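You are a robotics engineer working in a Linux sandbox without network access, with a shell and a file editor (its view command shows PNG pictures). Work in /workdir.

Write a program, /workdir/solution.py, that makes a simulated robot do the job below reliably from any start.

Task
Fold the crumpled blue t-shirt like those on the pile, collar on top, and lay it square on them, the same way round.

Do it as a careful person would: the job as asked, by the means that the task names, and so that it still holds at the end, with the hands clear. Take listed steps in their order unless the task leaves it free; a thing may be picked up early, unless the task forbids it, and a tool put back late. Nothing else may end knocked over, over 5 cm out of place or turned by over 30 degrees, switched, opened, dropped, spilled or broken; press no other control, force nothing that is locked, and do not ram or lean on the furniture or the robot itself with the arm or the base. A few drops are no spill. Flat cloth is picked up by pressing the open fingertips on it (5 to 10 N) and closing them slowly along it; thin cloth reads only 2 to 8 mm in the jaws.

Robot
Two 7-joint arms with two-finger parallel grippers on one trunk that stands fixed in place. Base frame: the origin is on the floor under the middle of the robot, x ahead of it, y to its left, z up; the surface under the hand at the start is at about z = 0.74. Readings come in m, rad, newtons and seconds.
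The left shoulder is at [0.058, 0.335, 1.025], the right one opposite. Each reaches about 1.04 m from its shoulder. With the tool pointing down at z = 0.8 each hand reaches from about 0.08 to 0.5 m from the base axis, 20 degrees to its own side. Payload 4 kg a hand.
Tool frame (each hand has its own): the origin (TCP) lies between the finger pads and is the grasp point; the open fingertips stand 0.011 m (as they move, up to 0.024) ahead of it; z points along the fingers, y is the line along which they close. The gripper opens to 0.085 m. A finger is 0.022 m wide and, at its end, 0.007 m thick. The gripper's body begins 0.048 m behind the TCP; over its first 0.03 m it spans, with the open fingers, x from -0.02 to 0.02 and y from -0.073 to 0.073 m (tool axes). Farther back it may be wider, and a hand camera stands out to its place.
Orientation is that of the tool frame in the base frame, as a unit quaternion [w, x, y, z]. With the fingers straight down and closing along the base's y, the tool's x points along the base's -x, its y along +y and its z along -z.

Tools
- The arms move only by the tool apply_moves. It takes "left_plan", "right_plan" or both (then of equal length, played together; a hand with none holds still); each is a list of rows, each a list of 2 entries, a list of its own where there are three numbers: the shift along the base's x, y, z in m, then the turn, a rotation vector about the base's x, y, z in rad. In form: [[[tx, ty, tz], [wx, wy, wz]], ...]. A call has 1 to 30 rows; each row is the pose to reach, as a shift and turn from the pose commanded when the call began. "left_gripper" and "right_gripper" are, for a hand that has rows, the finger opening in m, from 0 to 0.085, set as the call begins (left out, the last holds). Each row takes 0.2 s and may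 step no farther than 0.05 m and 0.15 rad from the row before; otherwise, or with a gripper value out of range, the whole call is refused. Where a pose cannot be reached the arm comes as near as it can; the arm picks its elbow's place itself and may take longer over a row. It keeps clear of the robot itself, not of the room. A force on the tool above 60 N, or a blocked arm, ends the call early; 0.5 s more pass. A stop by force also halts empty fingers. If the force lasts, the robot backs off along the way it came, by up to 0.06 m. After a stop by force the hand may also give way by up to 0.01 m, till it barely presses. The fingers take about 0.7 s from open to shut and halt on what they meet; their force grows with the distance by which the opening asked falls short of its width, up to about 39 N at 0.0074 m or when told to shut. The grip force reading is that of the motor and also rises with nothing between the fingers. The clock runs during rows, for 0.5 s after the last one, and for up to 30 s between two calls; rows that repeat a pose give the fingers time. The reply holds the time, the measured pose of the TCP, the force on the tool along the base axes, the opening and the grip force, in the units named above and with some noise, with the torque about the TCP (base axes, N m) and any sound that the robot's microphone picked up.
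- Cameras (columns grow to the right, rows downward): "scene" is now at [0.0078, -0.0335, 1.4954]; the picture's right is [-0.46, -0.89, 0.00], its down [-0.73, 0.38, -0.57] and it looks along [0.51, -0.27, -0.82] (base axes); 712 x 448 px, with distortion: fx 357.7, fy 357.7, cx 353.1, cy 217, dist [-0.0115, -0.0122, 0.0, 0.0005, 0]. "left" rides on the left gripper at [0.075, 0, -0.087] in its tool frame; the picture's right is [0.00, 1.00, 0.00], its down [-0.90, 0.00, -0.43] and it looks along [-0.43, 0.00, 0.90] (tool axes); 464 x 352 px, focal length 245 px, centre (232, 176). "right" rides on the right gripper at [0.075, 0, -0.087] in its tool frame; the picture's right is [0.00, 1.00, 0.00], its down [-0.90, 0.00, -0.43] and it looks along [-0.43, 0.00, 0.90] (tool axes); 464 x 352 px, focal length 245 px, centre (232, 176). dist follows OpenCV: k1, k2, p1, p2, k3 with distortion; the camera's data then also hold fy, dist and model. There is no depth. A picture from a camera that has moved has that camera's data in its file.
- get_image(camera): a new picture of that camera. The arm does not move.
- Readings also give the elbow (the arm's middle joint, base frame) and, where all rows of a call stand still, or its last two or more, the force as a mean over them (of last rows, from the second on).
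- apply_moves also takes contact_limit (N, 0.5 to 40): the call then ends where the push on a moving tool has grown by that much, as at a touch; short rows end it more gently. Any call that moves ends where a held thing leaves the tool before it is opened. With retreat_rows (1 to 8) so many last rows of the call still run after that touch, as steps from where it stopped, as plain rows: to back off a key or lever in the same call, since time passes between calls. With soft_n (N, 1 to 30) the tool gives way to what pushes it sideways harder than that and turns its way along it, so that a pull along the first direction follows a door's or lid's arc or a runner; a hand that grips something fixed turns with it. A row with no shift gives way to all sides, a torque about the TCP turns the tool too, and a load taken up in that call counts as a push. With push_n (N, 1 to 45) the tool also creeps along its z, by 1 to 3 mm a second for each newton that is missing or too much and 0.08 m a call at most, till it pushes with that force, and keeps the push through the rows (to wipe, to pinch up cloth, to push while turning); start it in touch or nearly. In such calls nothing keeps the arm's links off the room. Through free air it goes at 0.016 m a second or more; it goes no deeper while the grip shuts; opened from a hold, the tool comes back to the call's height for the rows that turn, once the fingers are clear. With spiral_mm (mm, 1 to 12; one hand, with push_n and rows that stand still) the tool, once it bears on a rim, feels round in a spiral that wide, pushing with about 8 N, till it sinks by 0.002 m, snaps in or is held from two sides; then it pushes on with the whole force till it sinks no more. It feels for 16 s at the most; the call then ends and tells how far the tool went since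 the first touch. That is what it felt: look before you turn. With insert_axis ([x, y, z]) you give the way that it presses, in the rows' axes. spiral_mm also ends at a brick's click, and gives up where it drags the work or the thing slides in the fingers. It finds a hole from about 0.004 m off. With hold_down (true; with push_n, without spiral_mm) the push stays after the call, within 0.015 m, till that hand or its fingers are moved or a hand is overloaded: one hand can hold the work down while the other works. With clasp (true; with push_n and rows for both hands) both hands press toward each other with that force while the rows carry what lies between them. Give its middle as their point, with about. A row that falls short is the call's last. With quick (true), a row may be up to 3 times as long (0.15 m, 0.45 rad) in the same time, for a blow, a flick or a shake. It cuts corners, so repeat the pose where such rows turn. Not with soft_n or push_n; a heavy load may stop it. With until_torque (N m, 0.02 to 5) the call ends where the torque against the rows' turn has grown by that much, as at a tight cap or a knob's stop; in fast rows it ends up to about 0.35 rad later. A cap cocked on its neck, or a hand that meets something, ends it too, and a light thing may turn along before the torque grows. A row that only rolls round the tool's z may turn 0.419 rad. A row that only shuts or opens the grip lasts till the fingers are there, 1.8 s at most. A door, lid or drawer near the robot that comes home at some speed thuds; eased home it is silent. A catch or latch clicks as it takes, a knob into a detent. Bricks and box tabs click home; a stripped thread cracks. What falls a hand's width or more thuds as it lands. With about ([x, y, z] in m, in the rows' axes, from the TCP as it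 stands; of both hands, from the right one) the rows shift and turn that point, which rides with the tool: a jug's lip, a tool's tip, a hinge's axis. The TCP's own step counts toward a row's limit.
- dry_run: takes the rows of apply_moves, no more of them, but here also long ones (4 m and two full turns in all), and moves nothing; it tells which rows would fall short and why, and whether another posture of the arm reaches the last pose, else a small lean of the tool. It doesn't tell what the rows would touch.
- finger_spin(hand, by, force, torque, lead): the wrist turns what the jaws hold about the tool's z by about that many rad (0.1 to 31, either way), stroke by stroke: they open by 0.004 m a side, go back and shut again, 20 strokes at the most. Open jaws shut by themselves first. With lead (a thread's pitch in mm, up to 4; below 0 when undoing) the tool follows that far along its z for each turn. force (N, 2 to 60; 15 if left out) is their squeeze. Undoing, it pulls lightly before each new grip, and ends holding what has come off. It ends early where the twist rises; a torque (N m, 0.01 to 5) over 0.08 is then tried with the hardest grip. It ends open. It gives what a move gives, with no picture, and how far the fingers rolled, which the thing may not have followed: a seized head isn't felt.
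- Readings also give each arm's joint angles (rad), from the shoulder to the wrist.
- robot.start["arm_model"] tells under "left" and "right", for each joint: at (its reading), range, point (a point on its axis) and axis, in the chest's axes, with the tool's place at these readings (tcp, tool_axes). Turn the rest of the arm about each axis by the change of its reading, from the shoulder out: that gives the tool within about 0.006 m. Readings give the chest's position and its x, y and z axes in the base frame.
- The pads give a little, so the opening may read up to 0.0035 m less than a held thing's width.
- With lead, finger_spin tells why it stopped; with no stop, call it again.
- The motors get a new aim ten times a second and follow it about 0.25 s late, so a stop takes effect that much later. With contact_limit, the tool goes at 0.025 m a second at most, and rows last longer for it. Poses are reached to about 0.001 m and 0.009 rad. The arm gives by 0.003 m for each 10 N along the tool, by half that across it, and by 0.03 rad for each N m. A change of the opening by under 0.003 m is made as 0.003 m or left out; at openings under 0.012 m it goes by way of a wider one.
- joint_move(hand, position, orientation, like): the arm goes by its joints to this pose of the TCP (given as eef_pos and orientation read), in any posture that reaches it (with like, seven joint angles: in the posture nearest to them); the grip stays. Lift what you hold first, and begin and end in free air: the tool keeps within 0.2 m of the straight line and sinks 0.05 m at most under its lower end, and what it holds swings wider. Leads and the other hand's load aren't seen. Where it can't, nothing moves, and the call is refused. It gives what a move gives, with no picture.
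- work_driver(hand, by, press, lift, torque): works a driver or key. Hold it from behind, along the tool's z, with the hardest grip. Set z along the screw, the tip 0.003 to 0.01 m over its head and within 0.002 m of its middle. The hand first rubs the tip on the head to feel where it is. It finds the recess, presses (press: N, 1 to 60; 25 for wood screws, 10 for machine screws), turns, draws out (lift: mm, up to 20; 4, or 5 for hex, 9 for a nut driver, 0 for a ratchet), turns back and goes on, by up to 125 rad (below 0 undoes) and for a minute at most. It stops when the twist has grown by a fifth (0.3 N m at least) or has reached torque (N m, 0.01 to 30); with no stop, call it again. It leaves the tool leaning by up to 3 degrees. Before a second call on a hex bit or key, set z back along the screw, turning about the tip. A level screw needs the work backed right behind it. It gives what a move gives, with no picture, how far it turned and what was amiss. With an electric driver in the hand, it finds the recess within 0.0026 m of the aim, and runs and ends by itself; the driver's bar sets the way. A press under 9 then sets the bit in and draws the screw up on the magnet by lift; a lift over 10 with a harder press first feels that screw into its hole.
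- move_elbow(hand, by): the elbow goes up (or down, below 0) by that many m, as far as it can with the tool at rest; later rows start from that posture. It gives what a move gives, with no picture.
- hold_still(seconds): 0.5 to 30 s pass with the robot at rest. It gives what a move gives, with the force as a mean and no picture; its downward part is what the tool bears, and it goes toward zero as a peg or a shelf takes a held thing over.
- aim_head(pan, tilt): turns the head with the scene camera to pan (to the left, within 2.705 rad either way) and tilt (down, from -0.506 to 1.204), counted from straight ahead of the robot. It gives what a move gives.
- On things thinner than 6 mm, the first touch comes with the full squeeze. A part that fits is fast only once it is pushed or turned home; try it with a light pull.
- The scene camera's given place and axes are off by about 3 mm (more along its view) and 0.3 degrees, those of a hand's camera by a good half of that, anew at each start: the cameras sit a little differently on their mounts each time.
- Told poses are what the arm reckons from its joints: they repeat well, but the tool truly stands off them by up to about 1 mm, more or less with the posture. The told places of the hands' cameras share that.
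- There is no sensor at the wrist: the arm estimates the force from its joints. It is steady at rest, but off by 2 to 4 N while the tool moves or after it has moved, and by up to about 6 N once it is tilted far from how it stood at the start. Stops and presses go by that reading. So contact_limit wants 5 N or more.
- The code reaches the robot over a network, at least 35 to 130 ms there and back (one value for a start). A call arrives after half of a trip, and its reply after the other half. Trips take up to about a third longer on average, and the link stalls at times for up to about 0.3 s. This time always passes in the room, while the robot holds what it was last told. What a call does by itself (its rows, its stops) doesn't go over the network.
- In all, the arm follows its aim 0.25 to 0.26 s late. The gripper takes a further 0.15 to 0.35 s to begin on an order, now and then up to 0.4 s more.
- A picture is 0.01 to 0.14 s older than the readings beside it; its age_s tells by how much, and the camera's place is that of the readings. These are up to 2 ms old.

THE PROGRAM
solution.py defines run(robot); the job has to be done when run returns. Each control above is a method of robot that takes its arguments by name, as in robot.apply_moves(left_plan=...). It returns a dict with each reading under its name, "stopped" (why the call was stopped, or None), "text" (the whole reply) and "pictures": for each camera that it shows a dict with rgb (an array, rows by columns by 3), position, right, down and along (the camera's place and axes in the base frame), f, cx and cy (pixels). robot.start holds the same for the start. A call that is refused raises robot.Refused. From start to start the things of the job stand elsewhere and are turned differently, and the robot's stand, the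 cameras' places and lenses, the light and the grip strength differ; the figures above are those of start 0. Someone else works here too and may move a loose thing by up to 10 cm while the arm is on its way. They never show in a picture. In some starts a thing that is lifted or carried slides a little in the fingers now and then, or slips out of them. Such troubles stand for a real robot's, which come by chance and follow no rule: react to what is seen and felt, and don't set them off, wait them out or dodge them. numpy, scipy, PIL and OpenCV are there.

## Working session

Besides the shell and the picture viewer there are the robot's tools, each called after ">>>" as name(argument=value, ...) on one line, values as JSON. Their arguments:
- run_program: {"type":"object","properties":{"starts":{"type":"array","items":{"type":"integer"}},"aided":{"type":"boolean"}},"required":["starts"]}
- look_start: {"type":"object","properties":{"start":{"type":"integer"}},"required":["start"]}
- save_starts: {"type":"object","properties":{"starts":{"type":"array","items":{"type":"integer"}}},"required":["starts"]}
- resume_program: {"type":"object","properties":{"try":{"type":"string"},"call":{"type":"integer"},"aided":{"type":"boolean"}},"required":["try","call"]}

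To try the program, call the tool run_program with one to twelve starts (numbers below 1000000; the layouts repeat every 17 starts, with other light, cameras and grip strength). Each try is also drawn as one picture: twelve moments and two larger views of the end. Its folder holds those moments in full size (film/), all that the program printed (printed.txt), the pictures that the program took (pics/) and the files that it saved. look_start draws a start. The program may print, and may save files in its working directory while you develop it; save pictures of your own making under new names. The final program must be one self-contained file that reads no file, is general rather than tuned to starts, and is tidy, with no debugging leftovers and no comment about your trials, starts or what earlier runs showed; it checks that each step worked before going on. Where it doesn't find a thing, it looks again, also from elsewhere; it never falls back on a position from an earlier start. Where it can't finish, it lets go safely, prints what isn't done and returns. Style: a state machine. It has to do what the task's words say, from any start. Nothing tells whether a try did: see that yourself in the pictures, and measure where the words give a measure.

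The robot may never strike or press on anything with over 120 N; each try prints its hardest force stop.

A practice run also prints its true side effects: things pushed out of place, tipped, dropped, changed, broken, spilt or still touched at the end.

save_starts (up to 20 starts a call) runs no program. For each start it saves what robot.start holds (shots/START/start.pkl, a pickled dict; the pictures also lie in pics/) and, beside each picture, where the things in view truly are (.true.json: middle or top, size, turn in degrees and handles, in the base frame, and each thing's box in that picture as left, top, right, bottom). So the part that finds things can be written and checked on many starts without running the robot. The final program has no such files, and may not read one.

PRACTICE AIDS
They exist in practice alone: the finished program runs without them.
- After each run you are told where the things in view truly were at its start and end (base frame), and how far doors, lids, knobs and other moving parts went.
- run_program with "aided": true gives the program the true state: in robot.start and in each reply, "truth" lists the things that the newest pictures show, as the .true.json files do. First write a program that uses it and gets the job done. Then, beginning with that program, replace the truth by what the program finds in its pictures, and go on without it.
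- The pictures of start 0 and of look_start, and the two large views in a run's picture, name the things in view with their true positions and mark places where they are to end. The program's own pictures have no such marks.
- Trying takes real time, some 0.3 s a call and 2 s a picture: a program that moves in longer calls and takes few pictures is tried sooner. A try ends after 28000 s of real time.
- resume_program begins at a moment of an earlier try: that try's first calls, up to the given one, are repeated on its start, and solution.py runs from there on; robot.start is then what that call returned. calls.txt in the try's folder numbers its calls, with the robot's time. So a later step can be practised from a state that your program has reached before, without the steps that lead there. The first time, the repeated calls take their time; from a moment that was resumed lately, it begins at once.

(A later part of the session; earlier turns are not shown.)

```bash
cd /workdir && cat src/3_*.py src/4_*.py
```

```text
# ---------------------------------------------------------------- moving

TIP_AHEAD = 0.022                       # fingertips ahead of the TCP
HAND_LENGTH, FOREARM, UPPER_ARM = 0.332, 0.314, 0.421
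REACH = 1.02                            # from the shoulder, measured level
WRIST_TURN = rad(160)
UPRIGHT = Rotation.from_euler("x", np.pi)
LEANS = rad(np.arange(-45, 160, 0.5))
PARKED = [0, -0.15, 0, 1.35, 0, 1.0, 0]
GENTLE, BRISK = 0.2, 0.4                # m/s
SWING_ROWS = 7
WIDE, RELEASE, EMPTY = 0.085, 0.04, 0.0004      # finger openings

# A pose is an array: the fingertips' place and their height over the table, the heading of the
# hand's camera side were it upright, the heading toward which the fingers lean, and that lean.
HEIGHT, YAW, BEARING, LEAN = 2, 3, 4, 5


class Setback(Exception):
    """A step went wrong."""


def swivel(joints):
    """How far the elbow has swung out of the upright plane through shoulder and wrist."""
    arm = joints[5] - joints[1]
    if np.linalg.norm(arm[:2]) < 0.2:
        return 0.0
    return np.arccos(np.clip(unit(np.cross(arm, joints[3] - joints[1])) @ unit(np.cross(arm, [0, 0, 1])), -1, 1))


def averaged(rows, span):
    """The running mean of the rows after the first, carried on until it has come to rest on the last."""
    return rows[np.clip(np.arange(1, len(rows) + span - 1)[:, None] - np.arange(span), 0, len(rows) - 1)].mean(1)


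def shifted(pose, by=(0, 0), up=0.0):
    return pose + np.r_[by, up, 0, 0, 0]


def turned(pose, angle):
    return pose + np.r_[0, 0, 0, angle, 0, 0]


def tool_places(poses, turns):
    return poses[:, :3] + [0, 0, TABLE] - turns.apply([0, 0, TIP_AHEAD])


class Arms:
    """Moves the hands by their fingertips and watches that they keep what they hold."""

    def __init__(self, robot):
        self.robot, self.start, self.now = robot, robot.start, robot.start
        self.shoulder = {hand: self.joints(hand)[0][1] for hand in HANDS}
        self.pose = {}
        self.holding = set()
        self.wall = -np.inf

    def call(self, control, **arguments):
        self.now = {**self.now, **getattr(self.robot, control)(**arguments)}
        return self.now

    def picture(self, camera):
        return self.call("get_image", camera=camera)["pictures"][camera]

    def rotation(self, hand):
        return Rotation.from_quat(np.roll(self.now[hand + "_orientation"], -1))

    def on_hand(self, hand, points):
        return self.now[hand + "_eef_pos"] + self.rotation(hand).apply(points)

    def tips(self, hand):
        return self.on_hand(hand, [0, 0, TIP_AHEAD]) - [0, 0, TABLE]

    def joints(self, hand, angles=None):
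        """The places and axes of an arm's joints, and the place and rotation of its tool."""
        model = self.start["arm_model"][hand]
        angles = self.now[hand + "_joint angles"] if angles is None else angles
        turn, shift = Rotation.from_matrix(np.transpose(self.start["chest axes"])), self.start["chest position"]
        places, axes = [], []
        for point, axis, change in zip(model["point"], model["axis"], np.subtract(angles, model["at"])):
            places.append(turn.apply(point) + shift)
            axes.append(turn.apply(unit(axis)))
            turn = turn * Rotation.from_rotvec(unit(axis) * change)
            shift = places[-1] - turn.apply(point)
        tool = Rotation.from_matrix(np.transpose(model["tool_axes"]))
        return np.array(places), np.array(axes), turn.apply(model["tcp"]) + shift, turn * tool

    def silhouette(self, camera):
        """The pixels that the arms may hide."""
        mask = np.zeros(camera["rgb"].shape[:2], np.uint8)
        for hand in HANDS:
            joints = self.joints(hand)[0]
            palm, *lens = self.on_hand(hand, [[0, 0, -0.085], [0.075, -0.03, -0.11], [0.075, 0.03, -0.11]])
            limbs = [(joints[1], joints[3], 0.065), (joints[3], joints[5], 0.06)]
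            if np.linalg.norm(camera["position"] - palm) > 0.1:
                limbs += [(joints[5], palm, 0.052), (*lens, 0.035)]
            for side in (-1, 1):
                gap = self.now[hand + "_width"] / 2
                root, knuckle, pad, tip = self.on_hand(hand, np.array(
                    [[0, 0.025, -0.07], [0, gap + 0.015, -0.04], [0, gap + 0.01, -0.03], [0, gap + 0.007, 0.019 - gap / 4]])
                    * [1, side, 1])
                limbs += [(root, knuckle, 0.024), (pad, tip, 0.014)]
            for a, b, radius in limbs:
                for centre in np.linspace(a, b, 12):
                    draw_ball(mask, camera, centre, radius)
        return mask > 0

    def farthest(self, hand, y, reach):
        """How far ahead a hand can still work near the table at this y."""
        return self.shoulder[hand][0] + np.sqrt(max(reach ** 2 - (y - self.shoulder[hand][1]) ** 2, 0))

    def within_reach(self, hand, place):
        out = place - self.shoulder[hand][:2]
        return self.shoulder[hand][:2] + min(np.linalg.norm(out), REACH) * unit(out)

    def outward(self, hand, place):
        return heading(place[:2] - self.shoulder[hand][:2])

    def at(self, hand, place, height, yaw=None, bearing=None, lean=0.0):
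        outward = self.outward(hand, place)
        bearing = outward if bearing is None else bearing
        yaw = np.clip(bearing if yaw is None else yaw, outward - WRIST_TURN, outward + WRIST_TURN)
        return np.r_[place, height, yaw, bearing, lean]

    def lean(self, hand, pose):
        """The lean nearest to the one asked at which the arm is neither overstretched nor cramped."""
        tips = pose[:3] + [0, 0, TABLE] - self.shoulder[hand]
        fingers = np.c_[np.outer(np.sin(LEANS), direction(pose[BEARING])), -np.cos(LEANS)]
        wrist = tips - HAND_LENGTH * fingers
        reach = np.linalg.norm(wrist, axis=1)
        out = wrist / reach[:, None]
        up = [0, 0, 1] - out * out[:, 2:]
        up /= np.linalg.norm(up, axis=1, keepdims=True) + 1e-9
        bend = np.arccos(np.clip((reach ** 2 + FOREARM ** 2 - UPPER_ARM ** 2) / (2 * reach * FOREARM), -1, 1))
        forearm = out * np.cos(bend)[:, None] - up * np.sin(bend)[:, None]
        straightness = (forearm * fingers).sum(1)
        longest = max(np.interp(pose[HEIGHT], [0.1, 0.35], [0.70, 0.65]), reach.min() + 0.012)
        shortest = np.clip(np.linalg.norm(tips + [0, 0, HAND_LENGTH]), 0.29, 0.38)
        strain = (np.maximum(reach - longest, 0) + np.maximum(shortest - reach, 0)
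                  + 0.3 * np.maximum(np.cos(1.85) - straightness, 0) + np.maximum(straightness - np.cos(0.35), 0))
        return LEANS[np.argmin(100 * strain + np.abs(LEANS - pose[LEAN]))]

    def attitude(self, hand, pose):
        return Rotation.from_euler("ZYZ", [pose[BEARING], -self.lean(hand, pose), pose[YAW] - pose[BEARING]]) * UPRIGHT

    def standing(self, hand, pose, opening):
        """The pose raised so that its height is that of the fingertips' lowest corner."""
        slope = np.abs(self.attitude(hand, pose).as_matrix()[2])
        return shifted(pose, up=0.011 * slope[0] + (opening / 2 + 0.007) * slope[1])

    def astride(self, hand, height, place, ridge, lean=0.0):
        """A pose with the fingertips level on either side of a line, as near to that heading as the reach allows."""
        outward = self.outward(hand, place)
        off = wrap(ridge - outward / 2, np.pi) - outward / 2
        pose = self.at(hand, place, height, yaw=outward + off, lean=lean)
        if abs(self.lean(hand, pose)) > rad(1):
            for share in np.linspace(1, 0, 21):
                pose = self.at(hand, place, height, bearing=outward + share * off, lean=lean)
                wrist = place - self.attitude(hand, pose).apply([0, 0, HAND_LENGTH])[:2] - self.shoulder[hand][:2]
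                if abs(self.lean(hand, pose)) < rad(30) and np.linalg.norm(wrist) < 0.705:
                    break
        return pose

    def park(self, hands=HANDS):
        """Fold the arms back, out of the scene camera's way; the upper one first, in case they are crossed."""
        for hand in sorted(hands, key=lambda hand: -self.joints(hand)[0][5, 2]):
            out = self.tips(hand)[:2] - self.shoulder[hand][:2]
            if np.linalg.norm(out) > 0.68:
                place, height = self.shoulder[hand][:2] + 0.58 * unit(out), max(self.tips(hand)[2], 0.36)
                self.move({hand: [self.at(hand, place, height, self.pose[hand][YAW], lean=rad(30))]}, BRISK)
            place, turn = self.joints(hand, PARKED)[2:]
            if np.abs(np.subtract(self.now[hand + "_joint angles"], PARKED)).max() > 0.3:
                self.call("joint_move", hand=hand, position=place.tolist(),
                          orientation=np.roll(turn.as_quat(), 1).tolist(), like=PARKED)
            self.pose[hand] = np.r_[self.tips(hand), 0, 0, np.arccos(-turn.as_matrix()[2, 2])]

    def move(self, paths, speed=GENTLE, opening=None, steady=False):
        """Take the hands together through their lists of poses; the opening is for those that are empty.

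        A steady move is averaged over one swing of the hanging shirt, so that it starts none;
        other fast moves ease in and out.
        """
        legs = max(map(len, paths.values()))
        times = np.linspace(0, legs, 10 * legs + 1)
        effort, tracks = np.full(10 * legs, 1e-6), {}
        for hand, path in paths.items():
            stops = [np.r_[self.tips(hand), self.pose[hand][YAW:]]] + path + path[-1:] * (legs - len(path))
            poses = interp1d(range(legs + 1), stops, axis=0)(times)
            turns = Rotation.concatenate([self.rotation(hand)] + [self.attitude(hand, pose) for pose in poses[1:]])
            places = tool_places(poses, turns)
            effort = np.maximum.reduce([effort, np.linalg.norm(np.diff(places, axis=0), axis=1),
                                        0.3 * (turns[1:] * turns[:-1].inv()).magnitude()])
            tracks[hand], self.pose[hand] = (places, turns), path[-1]
        progress = np.r_[0, np.cumsum(effort)]
        count, span = int(np.ceil(progress[-1] / (0.2 * speed))), SWING_ROWS if steady else 1
        if steady:
            count = min(count, 31 - span)
        rows = np.linspace(0, progress[-1], count + 1)
        quick = rows[1] > 0.2 * GENTLE
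        if quick and not steady:
            rows = np.r_[0, averaged(rows, 3)].clip(0, progress[-1])
        self.play({hand: (averaged(interp1d(progress, places, axis=0)(rows), span),
                          Slerp(progress, turns)(averaged(rows, span).clip(0, progress[-1])))
                   for hand, (places, turns) in tracks.items()}, quick, opening, steady)
        if self.miss(paths) > 0.005:
            log('   miss', self.miss(paths))  #dbg
            self.call("hold_still", seconds=0.5)
        if self.miss(paths) > 0.04:
            raise Setback("a hand fell short of its aim")

    def rise(self, hands, by):
        """Move the hands straight up or down as they stand."""
        steps = np.linspace(0, [0, 0, by], int(abs(by) / 0.04) + 2)[1:]
        self.play({hand: (self.now[hand + "_eef_pos"] + steps, Rotation.concatenate([self.rotation(hand)] * len(steps)))
                   for hand in hands}, quick=False, opening=None, unbroken=True)

    def miss(self, hands):
        return max(np.linalg.norm(self.tips(hand) - self.pose[hand][:3]) for hand in hands)

    def swing(self, paths):
        """Take the hands through their lists of poses, one to a row."""
        tracks = {}
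        for hand, path in paths.items():
            turns = Rotation.concatenate([self.attitude(hand, pose) for pose in path])
            tracks[hand], self.pose[hand] = (tool_places(np.array(path), turns), turns), path[-1]
        self.play(tracks, quick=True, opening=None, unbroken=True)

    def play(self, tracks, quick, opening, unbroken):
        """Run the rows, pausing wherever an elbow would swing out to raise it again."""
        done, count = 0, len(next(iter(tracks.values()))[0])
        while done < count:
            end = min(count, done + 30)
            for hand, (places, turns) in tracks.items():
                if self.tidy_rows(hand, places[done:end], turns[done:end]) < end - done:
                    self.raise_elbow(hand)
                    if not unbroken:
                        end = min(end, done + max(3, self.tidy_rows(hand, places[done:end], turns[done:end])))
            part, done = slice(done, end), end
            plans = {"quick": True} if quick else {}
            for hand, (places, turns) in tracks.items():
                shift, turn = places[part] - self.now[hand + "_eef_pos"], turns[part] * self.rotation(hand).inv()
                plans[hand + "_plan"] = np.stack([shift, turn.as_rotvec()], 1).tolist()
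                if opening is not None and hand not in self.holding:
                    plans[hand + "_gripper"] = opening
            stopped = self.call("apply_moves", **plans)["stopped"]
            if self.lost() or stopped:
                raise Setback(stopped or "the cloth slipped out of the fingers")

    def tidy_rows(self, hand, places, turns):
        """For how many rows the elbow stays up and off the wall if the joints move as little as they can."""
        angles = np.array(self.now[hand + "_joint angles"])
        for row, (place, turn) in enumerate(zip(places, turns)):
            for _ in range(3):
                joints, axes, tool, attitude_now = self.joints(hand, angles)
                effect = np.r_[np.cross(axes, tool - joints).T, 0.3 * axes.T]
                error = np.r_[place - tool, 0.3 * (turn * attitude_now.inv()).as_rotvec()]
                angles = angles + effect.T @ np.linalg.solve(effect @ effect.T + 4e-4 * np.eye(6), error)
            if swivel(joints) > rad(12 if joints[3, 1] < self.wall + 0.12 else 35) or abs(angles[2]) > 1.2:
                return row
        return len(places)

    def raise_elbow(self, hand):
        """Raise the elbow, unless the upper arm is so upright that this would wind up the shoulder."""
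        if swivel(self.joints(hand)[0]) > rad(8) and abs(self.now[hand + "_joint angles"][1]) > 0.35:
            log('   swivel', hand, np.degrees(swivel(self.joints(hand)[0])))  #dbg
            with suppress(self.robot.Refused):
                self.call("move_elbow", hand=hand, by=0.15)
            log('   swivel', hand, np.degrees(swivel(self.joints(hand)[0])), self.now[hand + "_joint angles"])  #dbg

    def grip(self, hands, opening, rows=1, **options):
        for hand in hands:
            options.update({hand + "_plan": np.zeros((rows, 2, 3)).tolist(), hand + "_gripper": opening})
        if self.call("apply_moves", **options)["stopped"]:
            self.call("apply_moves", **options)
        self.holding = self.holding - set(hands) if opening else self.holding | set(hands)

    def lost(self):
        """The hands that should hold cloth but have shut on nothing."""
        empty = {hand for hand in self.holding if self.now[hand + "_width"] < EMPTY}
        self.holding -= empty
        return empty

    def push(self, hand):
        return -self.rotation(hand).apply([0, 0, 1]) @ self.now[hand + "_force"]


# ---------------------------------------------------------------- the workplace

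class LookAgain(Exception):
    """Nothing is spoilt yet: the step can begin anew."""


class Bench:
    """What is known of the table and the pile, and views of the shirt on it."""

    def __init__(self, arms):
        self.arms = arms
        self.correction = Rotation.identity()
        self.near, self.far, self.right, self.left = 0.2, 1.25, -1.25, 0.9
        self.pile, self.badge, self.home, self.pile_height = None, None, None, 0.03

    def flat(self, camera, hidden, height):
        return View(camera, hidden, (self.near - 0.08, self.right - 0.03), (self.far + 0.03, self.left + 0.08),
                    lambda x, y: (x, y, TABLE + height))

    def picture(self, name="scene"):
        """A camera's picture and the pixels that the arms hide in it."""
        camera = dict(self.arms.picture(name))
        for key in ("position", "right", "down", "along"):
            camera[key] = np.array(camera[key], float)
            if name == "scene" and key != "position":
                camera[key] = self.correction.apply(camera[key])
        return camera, self.arms.silhouette(camera)

    def without_pile(self, camera, hidden):
        mask = hidden.astype(np.uint8)
        corners = np.array([[*c, TABLE + z] for c in self.pile.corners(0.015) for z in (0, self.pile_height + 0.005)])
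        ahead = (corners - camera["position"]) @ camera["along"] > 0.03
        if ahead.sum() > 2:
            draw_hull(mask, camera, corners[ahead])
        return camera, mask > 0

    def survey(self):
        for pan, tilt in ((-0.15, 0.93), (-0.6, 0.93), (0.4, 0.93), (0, 0.7)):
            self.arms.call("aim_head", pan=pan, tilt=tilt)
            picture = self.picture()
            if find_prints(self.flat(*picture, self.pile_height)):
                break
        else:
            raise Setback("no pile in sight")
        near, far, right, left = find_table(self.flat(*picture, 0))
        self.arms.call("aim_head", pan=0.6 * float(heading([near + far, right + left + 0.3])), tilt=0.93)
        camera, hidden = self.picture()
        table = find_table(self.flat(camera, hidden, 0))
        self.arms.wall = table[2]
        badges = find_prints(self.flat(camera, hidden, self.pile_height))
        if not badges:
            raise Setback("no pile in sight")
        seen = np.r_[badges[0].origin, TABLE + self.pile_height] - camera["position"]
        self.measure_pile(badges[0], np.sign((right + left) / 2 - badges[0].origin[1]))
        measured = np.r_[self.badge.origin, TABLE + self.pile_height] - camera["position"]
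        self.correction = Rotation.from_rotvec(np.cross(unit(seen), unit(measured)))
        camera.update({key: self.correction.apply(camera[key]) for key in ("right", "down", "along")})
        self.near, self.far, self.right, self.left = table = find_table(self.flat(camera, hidden, 0))
        log('SURVEY', table, 'badge', self.badge, 'pile', self.pile, self.pile_height, np.degrees(self.correction.as_rotvec()))  #dbg

    def from_above(self, hand, frame, aside=0.0):
        """A picture by a hand's camera, straight down on a place."""
        pose = self.arms.at(hand, frame.out([0, -0.125]) + [0, aside], 0.35, bearing=frame.angle, lean=rad(25))
        self.arms.move({hand: [pose]}, BRISK, opening=WIDE)
        self.arms.call("hold_still", seconds=0.5)
        return self.picture(hand)

    def measure_pile(self, guess, inward):
        """Two close looks give the badge's place and height, which also true up the scene camera."""
        hand = nearer_hand(guess.origin)
        pictures, sights = [], []
        for aside in (0.0, 0.2, 0.12, 0.28):
            picture = self.from_above(hand, guess, inward * aside)
            badge = nearest_print(self.flat(*picture, self.pile_height), guess)
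            show('close', self.flat(*picture, self.pile_height))  #dbg
            if badge:
                pictures.append(picture)
                sights.append(np.r_[badge.origin, TABLE + self.pile_height])
            if len(sights) == 2:
                break
        self.arms.park()
        if len(sights) < 2:
            raise Setback("the pile does not show from close by")
        place = nearest_to_lines([camera["position"] for camera, _ in pictures], sights)
        view = self.flat(*pictures[0], place[2] - TABLE)
        badge = nearest_print(view, guess)
        if badge is None or np.linalg.norm(badge.origin - place[:2]) > 0.004 or not 0.01 < place[2] - TABLE < 0.1:
            raise Setback("the looks at the pile disagree")
        self.pile_height, self.badge = place[2] - TABLE, badge
        outline = Box(badge.out([0, 0.02]), badge.angle, (1.2 * HEM[0], LENGTH / 2))
        edge = self.flat(*pictures[0], self.pile_height - 0.01).edge()
        self.pile = fit_box(edge[np.abs(outline.beyond(edge)) < 0.03], outline)
        self.home = self.pile.origin
        show('pile', self.flat(*pictures[0], self.pile_height - 0.01), [self.pile])  #dbg

    def follow_pile(self, picture):
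        """Notice if the pile has moved."""
        badge = nearest_print(self.flat(*picture, self.pile_height), self.badge)
        if badge and (np.linalg.norm(badge.origin - self.badge.origin) > 0.005 or abs(badge.angle - self.badge.angle) > rad(1.5)):
            log('PILE MOVED', self.badge, badge)  #dbg
            self.move_pile(badge)

    def move_pile(self, badge):
        self.pile = Box(badge.out(self.badge.into(self.pile.origin)),
                        self.pile.angle + badge.angle - self.badge.angle, self.pile.size)
        self.badge = badge

    def look(self, height=0.003):
        """The shirt as it lies on the table."""
        picture = self.picture()
        self.follow_pile(picture)
        view = self.flat(*self.without_pile(*picture), height)
        if len(view.keep_largest().edge()) < 40:
            raise Setback("the shirt is not in sight")
        return view

    def glance(self, camera="scene", height=0.003):
        """What a camera shows of the shirt past the arms."""
        return self.flat(*self.without_pile(*self.picture(camera)), height)

    def free_span(self):
        """The right and left end of the table's free part."""
        pile = self.pile.corners()[:, 1]
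        return max((self.right, pile.min()), (pile.max(), self.left), key=np.ptp)

    def hanging_place(self):
        right, left = self.free_span()
        return np.array([0.54, min(max(0.0, right + 0.3), left - 0.26)])

    def lowest_height(self, place):
        """How high over the table the cloth that hangs over a place ends; None if it is out of the picture."""
        view = View(*self.without_pile(*self.picture()), (-0.05, place[1] - 0.2), (0.6, place[1] + 0.2),
                    lambda z, y: (place[0], y, TABLE + z)).keep_largest()
        points = view.points(view.cloth)
        if len(points): log('   hangs', self.arms.now['time_s'], points[0, 0], points[points[:, 0] < points[0, 0] + 0.04, 1].mean())  #dbg
        return points[:, 0].min() if len(points) else None


def nearer_hand(place):
    return "left" if place[1] > 0 else "right"


def nearest_print(view, expected):
    for badge in find_prints(view):
        whole = view.known[view.polygon(Box(badge.out([0, -0.025]), badge.angle, (0.18, 0.16)).corners())].all()
        if whole and np.linalg.norm(badge.origin - expected.origin) < 0.14 and abs(wrap(badge.angle - expected.angle)) < 0.7:
            return badge
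    return None
```

```bash
cd /workdir && cat src/5_*.py
```

```text
# ---------------------------------------------------------------- the job

NEAREST = 0.27                          # the least x at which both hands hold the shirt up
# Ways to take hanging cloth from below, in order: how far above its end, how far past it, and the hand's lean.
CORNER_GRASPS = (0.018, 0.018, 60), (0.028, 0.035, 75), (0.022, 0.025, 65), (0.035, 0.04, 75), (0.05, 0.05, 80)


def draped(length, tautness=0.035):
    """How far ahead of and above the line where cloth leaves the table a hand holds this length of it."""
    return tautness * np.arcsinh(length / tautness), np.hypot(length, tautness) - tautness


class Job:
    """A state machine: each state looks, checks what the one before achieved, acts and returns the next."""

    def __init__(self, robot):
        self.arms = Arms(robot)
        self.bench = Bench(self.arms)
        self.regrasps = self.folds_made = self.lays = 0
        self.span = 0.0         # how far apart the hands hold the shirt
        self.shirt = None
        self.offset = np.zeros(2)       # by how much the packet lands off its aim

    # ------------------------------------------------------------ handling

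    def pinch(self, spots, seen, level=0.002, opening=0.05):
        """Pinch up flat cloth; spots gives each hand its place and the heading of the ridge to raise there."""
        arms = self.arms
        poses = {hand: arms.standing(hand, arms.astride(hand, level, *spot), opening) for hand, spot in spots.items()}
        arms.move({hand: [shifted(pose, up=0.08)] for hand, pose in poses.items()}, BRISK, opening)
        self.press_and_close(poses, seen, opening)

    def press_and_close(self, poses, seen, opening):
        arms = self.arms
        snap(*poses)  #dbg
        if seen and seen.differs(self.bench.glance()):
            raise LookAgain("the shirt has moved")
        force = float(np.clip(7 + np.mean([arms.push(hand) for hand in poses]), 6, 11))
        arms.move({hand: [pose] for hand, pose in poses.items()})
        arms.grip(poses, opening, rows=2, push_n=force)
        arms.grip(poses, 0, push_n=force)
        snap(*poses)  #dbg
        if arms.lost():
            raise LookAgain("the fingers caught no cloth")

    def let_go(self, hands=HANDS, away=(0, 0), opening=RELEASE):
        """Open, stroke away level so that the edge falls that way, and rise."""
        arms = self.arms
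        arms.grip(hands, opening)
        snap('scene', *hands)  #dbg
        ends = {hand: np.r_[arms.within_reach(hand, arms.pose[hand][:2] + away), arms.pose[hand][2:]] for hand in hands}
        arms.move({hand: [end, shifted(end, up=0.12)] for hand, end in ends.items()})

    def beside(self, hand, aside, height):
        """The hand pointing at the hanging cloth from its own side."""
        place = self.bench.hanging_place() + [0, SIDE[hand] * aside]
        return self.arms.at(hand, place, height, yaw=0.0, bearing=-SIDE[hand] * rad(80), lean=rad(40))

    def aloft(self, hand, place, height):
        across = abs(place[1] - self.arms.shoulder[hand][1])
        return self.arms.at(hand, place, height, bearing=-SIDE[hand] * rad(np.interp(across, [0.35, 0.55], [75, 50])),
                            lean=rad(30))

    def under(self, hand, place, height, lean=rad(55)):
        """The hand with its camera below, clear of cloth that hangs into the fingers."""
        return self.arms.at(hand, place, height, yaw=SIDE[hand] * rad(100), bearing=-SIDE[hand] * rad(80), lean=lean)

    def waiting(self, hand):
        return self.under(hand, self.bench.hanging_place() + [-0.04, SIDE[hand] * 0.16], 0.15, rad(72))

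    def hoist(self, holder, first, height):
        """Draw the cloth straight up off the table, which keeps it from swinging, and bring the other hand under it."""
        taker, place = OTHER[holder], self.bench.hanging_place()
        self.arms.move({holder: [first, self.aloft(holder, place, 0.45), self.aloft(holder, place, height)],
                        taker: [self.beside(taker, 0.22, 0.33), self.beside(taker, 0.22, 0.3), self.waiting(taker)]},
                       BRISK, opening=WIDE)

    # ------------------------------------------------------------ states: shaking out

    def survey(self):
        self.arms.park()
        self.bench.survey()
        return self.pick_up

    def pick_up(self):
        """Lift the shirt by a sleeve if one lies open, else by its nearest corner; a heap by its middle."""
        arms, view = self.arms, self.bench.look()
        sleeve, edge = self.open_sleeve(view, rad(np.arange(0, 360, 8))), view.edge()
        inner = cv2.distanceTransform(view.cloth.astype(np.uint8), cv2.DIST_L2, 5)
        middle = view.points(inner == inner.max())[0]
        corner = edge[np.argmax(np.linalg.norm(edge - middle, axis=1) - 2 * edge[:, 0])]
        self.regrasps, height = 1, 0.94
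        if sleeve:
            hand = self.able_hand(sleeve[0], sleeve[1][0])
            self.pinch({hand: sleeve[1]}, view)
        elif view.area(view.cloth) > 0.09 and self.on_table(corner):
            hand = nearer_hand(corner)
            self.pinch({hand: (corner + 0.03 * unit(middle - corner), heading(middle - corner))}, view)
        else:
            middle[0] = np.clip(middle[0] - 0.02, self.bench.near + 0.03, min(self.bench.far - 0.1, 0.9))
            hand, height, self.regrasps = self.able_hand("left", middle), 0.7, 0
            hand = self.able_hand(V['first'], middle) if V['first'] else hand; middle += V['off']  #dbg
            if not self.pluck(hand, middle, view):
                self.pinch({hand: (middle, arms.outward(hand, middle))}, None, level=0.012, opening=0.06)
        arms.move({hand: [shifted(arms.pose[hand], up=0.15), self.beside(hand, 0.03, 0.35)]}, BRISK)
        self.hoist(hand, arms.pose[hand], height)
        return self.take_lowest

    def able_hand(self, hand, place):
        return hand if place[0] < self.arms.farthest(hand, place[1], 0.92) else nearer_hand(place)

    def pluck(self, hand, place, seen):
        """Take hold of the top of a heap."""
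        arms = self.arms
        arms.move({hand: [arms.at(hand, place, 0.18)]}, BRISK, WIDE)
        if seen.differs(self.bench.glance()):
            raise LookAgain("the shirt has moved")
        arms.move({hand: [arms.at(hand, place, 0.04)]})
        arms.grip([hand], 0)
        return not arms.lost()

    def open_sleeve(self, view, angles, face_up=None):
        """For a sleeve that lies flat: the hand that holds it when the back faces the robot, and where to pinch."""
        shirt, edge = find_shirt(view, angles), view.edge()
        face_up = view.shows_print() if face_up is None else face_up
        show('sleeve', view, [shirt]); log('sleeve fit', shirt, shirt.agreement(edge), 'face up', face_up)  #dbg
        for side in sorted((1, -1), key=lambda side: shirt.out(TIP * [side, 1])[0]):
            tip = shirt.out(TIP * [side, 1])
            corner = find_corner(view, tip, side * shirt.right)
            if corner is None:
                continue
            log('   tip off', corner - tip, shirt.agreement(edge[np.linalg.norm(edge - tip, axis=1) < 0.12]))  #dbg
            if shirt.agreement(edge) > 0.5 and np.linalg.norm(corner - tip) < 0.04 and self.on_table(corner):
                return HANDS[int((side > 0) != face_up)], (corner - side * 0.035 * shirt.right, heading(shirt.right))
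        return None

    def on_table(self, place):
        bench = self.bench
        return bench.near - 0.015 < place[0] < min(bench.far - 0.08, 0.9) and bench.right < place[1] < bench.left + 0.005

    def take_lowest(self):
        """The lowest point of a hanging shirt is a corner, and from a corner it is the opposite one."""
        arms, bench = self.arms, self.bench
        (holder,), place = arms.holding, bench.hanging_place()
        taker = OTHER[holder]
        self.set_hanging_height(holder, place)
        for attempt, (bite, depth, lean) in enumerate(CORNER_GRASPS):
            if attempt == 2:
                arms.move({holder: [turned(arms.pose[holder], SIDE[holder] * rad(80))]})
                arms.call("hold_still", seconds=1.5)
            tip = find_lowest([bench.without_pile(*bench.picture(name)) for name in ("scene", taker)], place)
            log('LOWEST', tip, 'holder', arms.tips(holder))  #dbg
            if tip is None:
                arms.move({holder: [shifted(arms.pose[holder], up=-0.04)]})
                continue
            inward = direction(self.waiting(taker)[BEARING])
            grasp = self.under(taker, tip[:2] + depth * inward, tip[2] + bite, rad(lean))
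            below = shifted(grasp, up=max(-0.045, 0.11 - grasp[HEIGHT]))
            arms.move({taker: [shifted(below, -0.09 * inward), below, grasp]})
            arms.grip([taker], 0)
            snap('scene', taker)  #dbg
            if not arms.lost():
                break
            arms.move({taker: [shifted(grasp, -0.09 * inward), self.waiting(taker)]}, opening=WIDE)
        if len(arms.holding) < 2:
            raise Setback("could not take the lowest corner")
        self.regrasps += 1
        length = np.linalg.norm(arms.tips(holder) - arms.tips(taker))
        log('LENGTH', length, self.regrasps)  #dbg
        if self.regrasps > 1 and length > 0.85 * np.linalg.norm(TIP + HEM):
            return self.spread
        if self.regrasps > 5:
            raise Setback("the shirt does not come undone")
        aside = min(0.15, 0.35 * length)
        arms.move({holder: [shifted(arms.pose[holder], up=-0.06), self.beside(holder, aside, 0.35)],
                   taker: [self.under(taker, place + [0, SIDE[taker] * aside], 0.25), self.beside(taker, aside, 0.4)]},
                  BRISK)
        arms.grip([holder], WIDE)
        self.hoist(taker, arms.pose[taker], 0.92)
        return self.take_lowest

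    def set_hanging_height(self, holder, place):
        for _ in range(4):
            lowest = self.bench.lowest_height(place)
            change = -0.25 if lowest is None else 0.175 - lowest
            if abs(change) < 0.035:
                return
            height = np.clip(self.arms.pose[holder][HEIGHT] + change, 0.38, 1.03)
            self.arms.move({holder: [self.aloft(holder, place, height)]})
        if lowest is None:
            raise Setback("nothing hangs from the hand")

    def spread(self):
        """Held by a hem corner and the opposite sleeve, the shirt lays its other sleeve flat; take that one."""
        arms, bench = self.arms, self.bench
        span = np.linalg.norm(arms.tips("left") - arms.tips("right")) - 0.04
        upper = max(HANDS, key=lambda hand: arms.tips(hand)[2])
        halfway = {hand: self.apart(hand, 0.7 * span, 0.54, 0.8 if hand == upper else 0.5) for hand in HANDS}
        halfway[OTHER[upper]][YAW:LEAN] = 0, SIDE[upper] * rad(45)
        arms.move({hand: [halfway[hand], self.apart(hand, span, 0.48, 0.6), self.apart(hand, span, NEAREST, 0.55)]
                   for hand in HANDS}, BRISK, steady=True)
        snap('scene')  #dbg
        x = max(0.8, bench.near + 0.51)
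        arms.move({hand: [self.apart(hand, span, x - 0.1, 0.17), self.apart(hand, span - 0.03, x, 0.11)]
                   for hand in HANDS}, BRISK, steady=True)
        view = bench.look()
        face_up = view.shows_print()
        view.leave_out(Frame([x - 0.1, 0], 0))
        sleeve = self.open_sleeve(view, rad(np.r_[110:170:6, -110:-170:-6]), face_up)
        hem_hand = sleeve and HANDS[int(np.cos(sleeve[1][1]) > 0)]
        if sleeve and V['anyface']: sleeve = hem_hand, sleeve[1]  #dbg
        if sleeve is None or sleeve[0] != hem_hand:
            arms.move({hand: [self.apart(hand, 0.85 * span, x, 0.06)] for hand in HANDS})
            self.let_go()
            arms.park()
            return self.pick_up
        self.let_go([hem_hand])
        self.pinch({hem_hand: sleeve[1]}, None)
        self.span = min(0.65, span - 0.04)
        return self.lay_by_sleeves

    def apart(self, hand, span, x, height, yaw=None, lean=0.0):
        """One of two hands that hold the shirt stretched across the table's free part."""
        place = np.array([x, np.mean(self.bench.free_span()) + SIDE[hand] * span / 2])
        return self.arms.at(hand, place, height, yaw, lean=lean)

    def hang(self, span, length, yaws):
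        """Lift the shirt clear of the table, close to the robot."""
        paths = {}
        for hand in HANDS:
            x = (self.arms.pose[hand][0] + 0.6) / 2
            paths[hand] = [shifted(self.arms.pose[hand], up=0.05), self.apart(hand, span - 0.02, x, 0.3, yaws[hand]),
                           self.apart(hand, span, 0.48, length - 0.05, yaws[hand]),
                           self.apart(hand, span, NEAREST, length + 0.045, yaws[hand])]
            paths[hand][1][1] = (paths[hand][0][1] + paths[hand][2][1]) / 2
        self.arms.move(paths, BRISK, steady=True)
        snap('scene')  #dbg

    def lay_by_sleeves(self):
        """Held by both sleeves, the shirt lays its hem flat."""
        arms, span, x = self.arms, self.span, max(0.84, self.bench.near + 0.545)
        self.hang(span, 0.56, dict.fromkeys(HANDS))
        arms.move({hand: [self.apart(hand, span, x - 0.17, 0.22), self.apart(hand, span, x, 0.04)] for hand in HANDS},
                  BRISK, steady=True)
        self.let_go()
        arms.park()
        return self.take_hem
```

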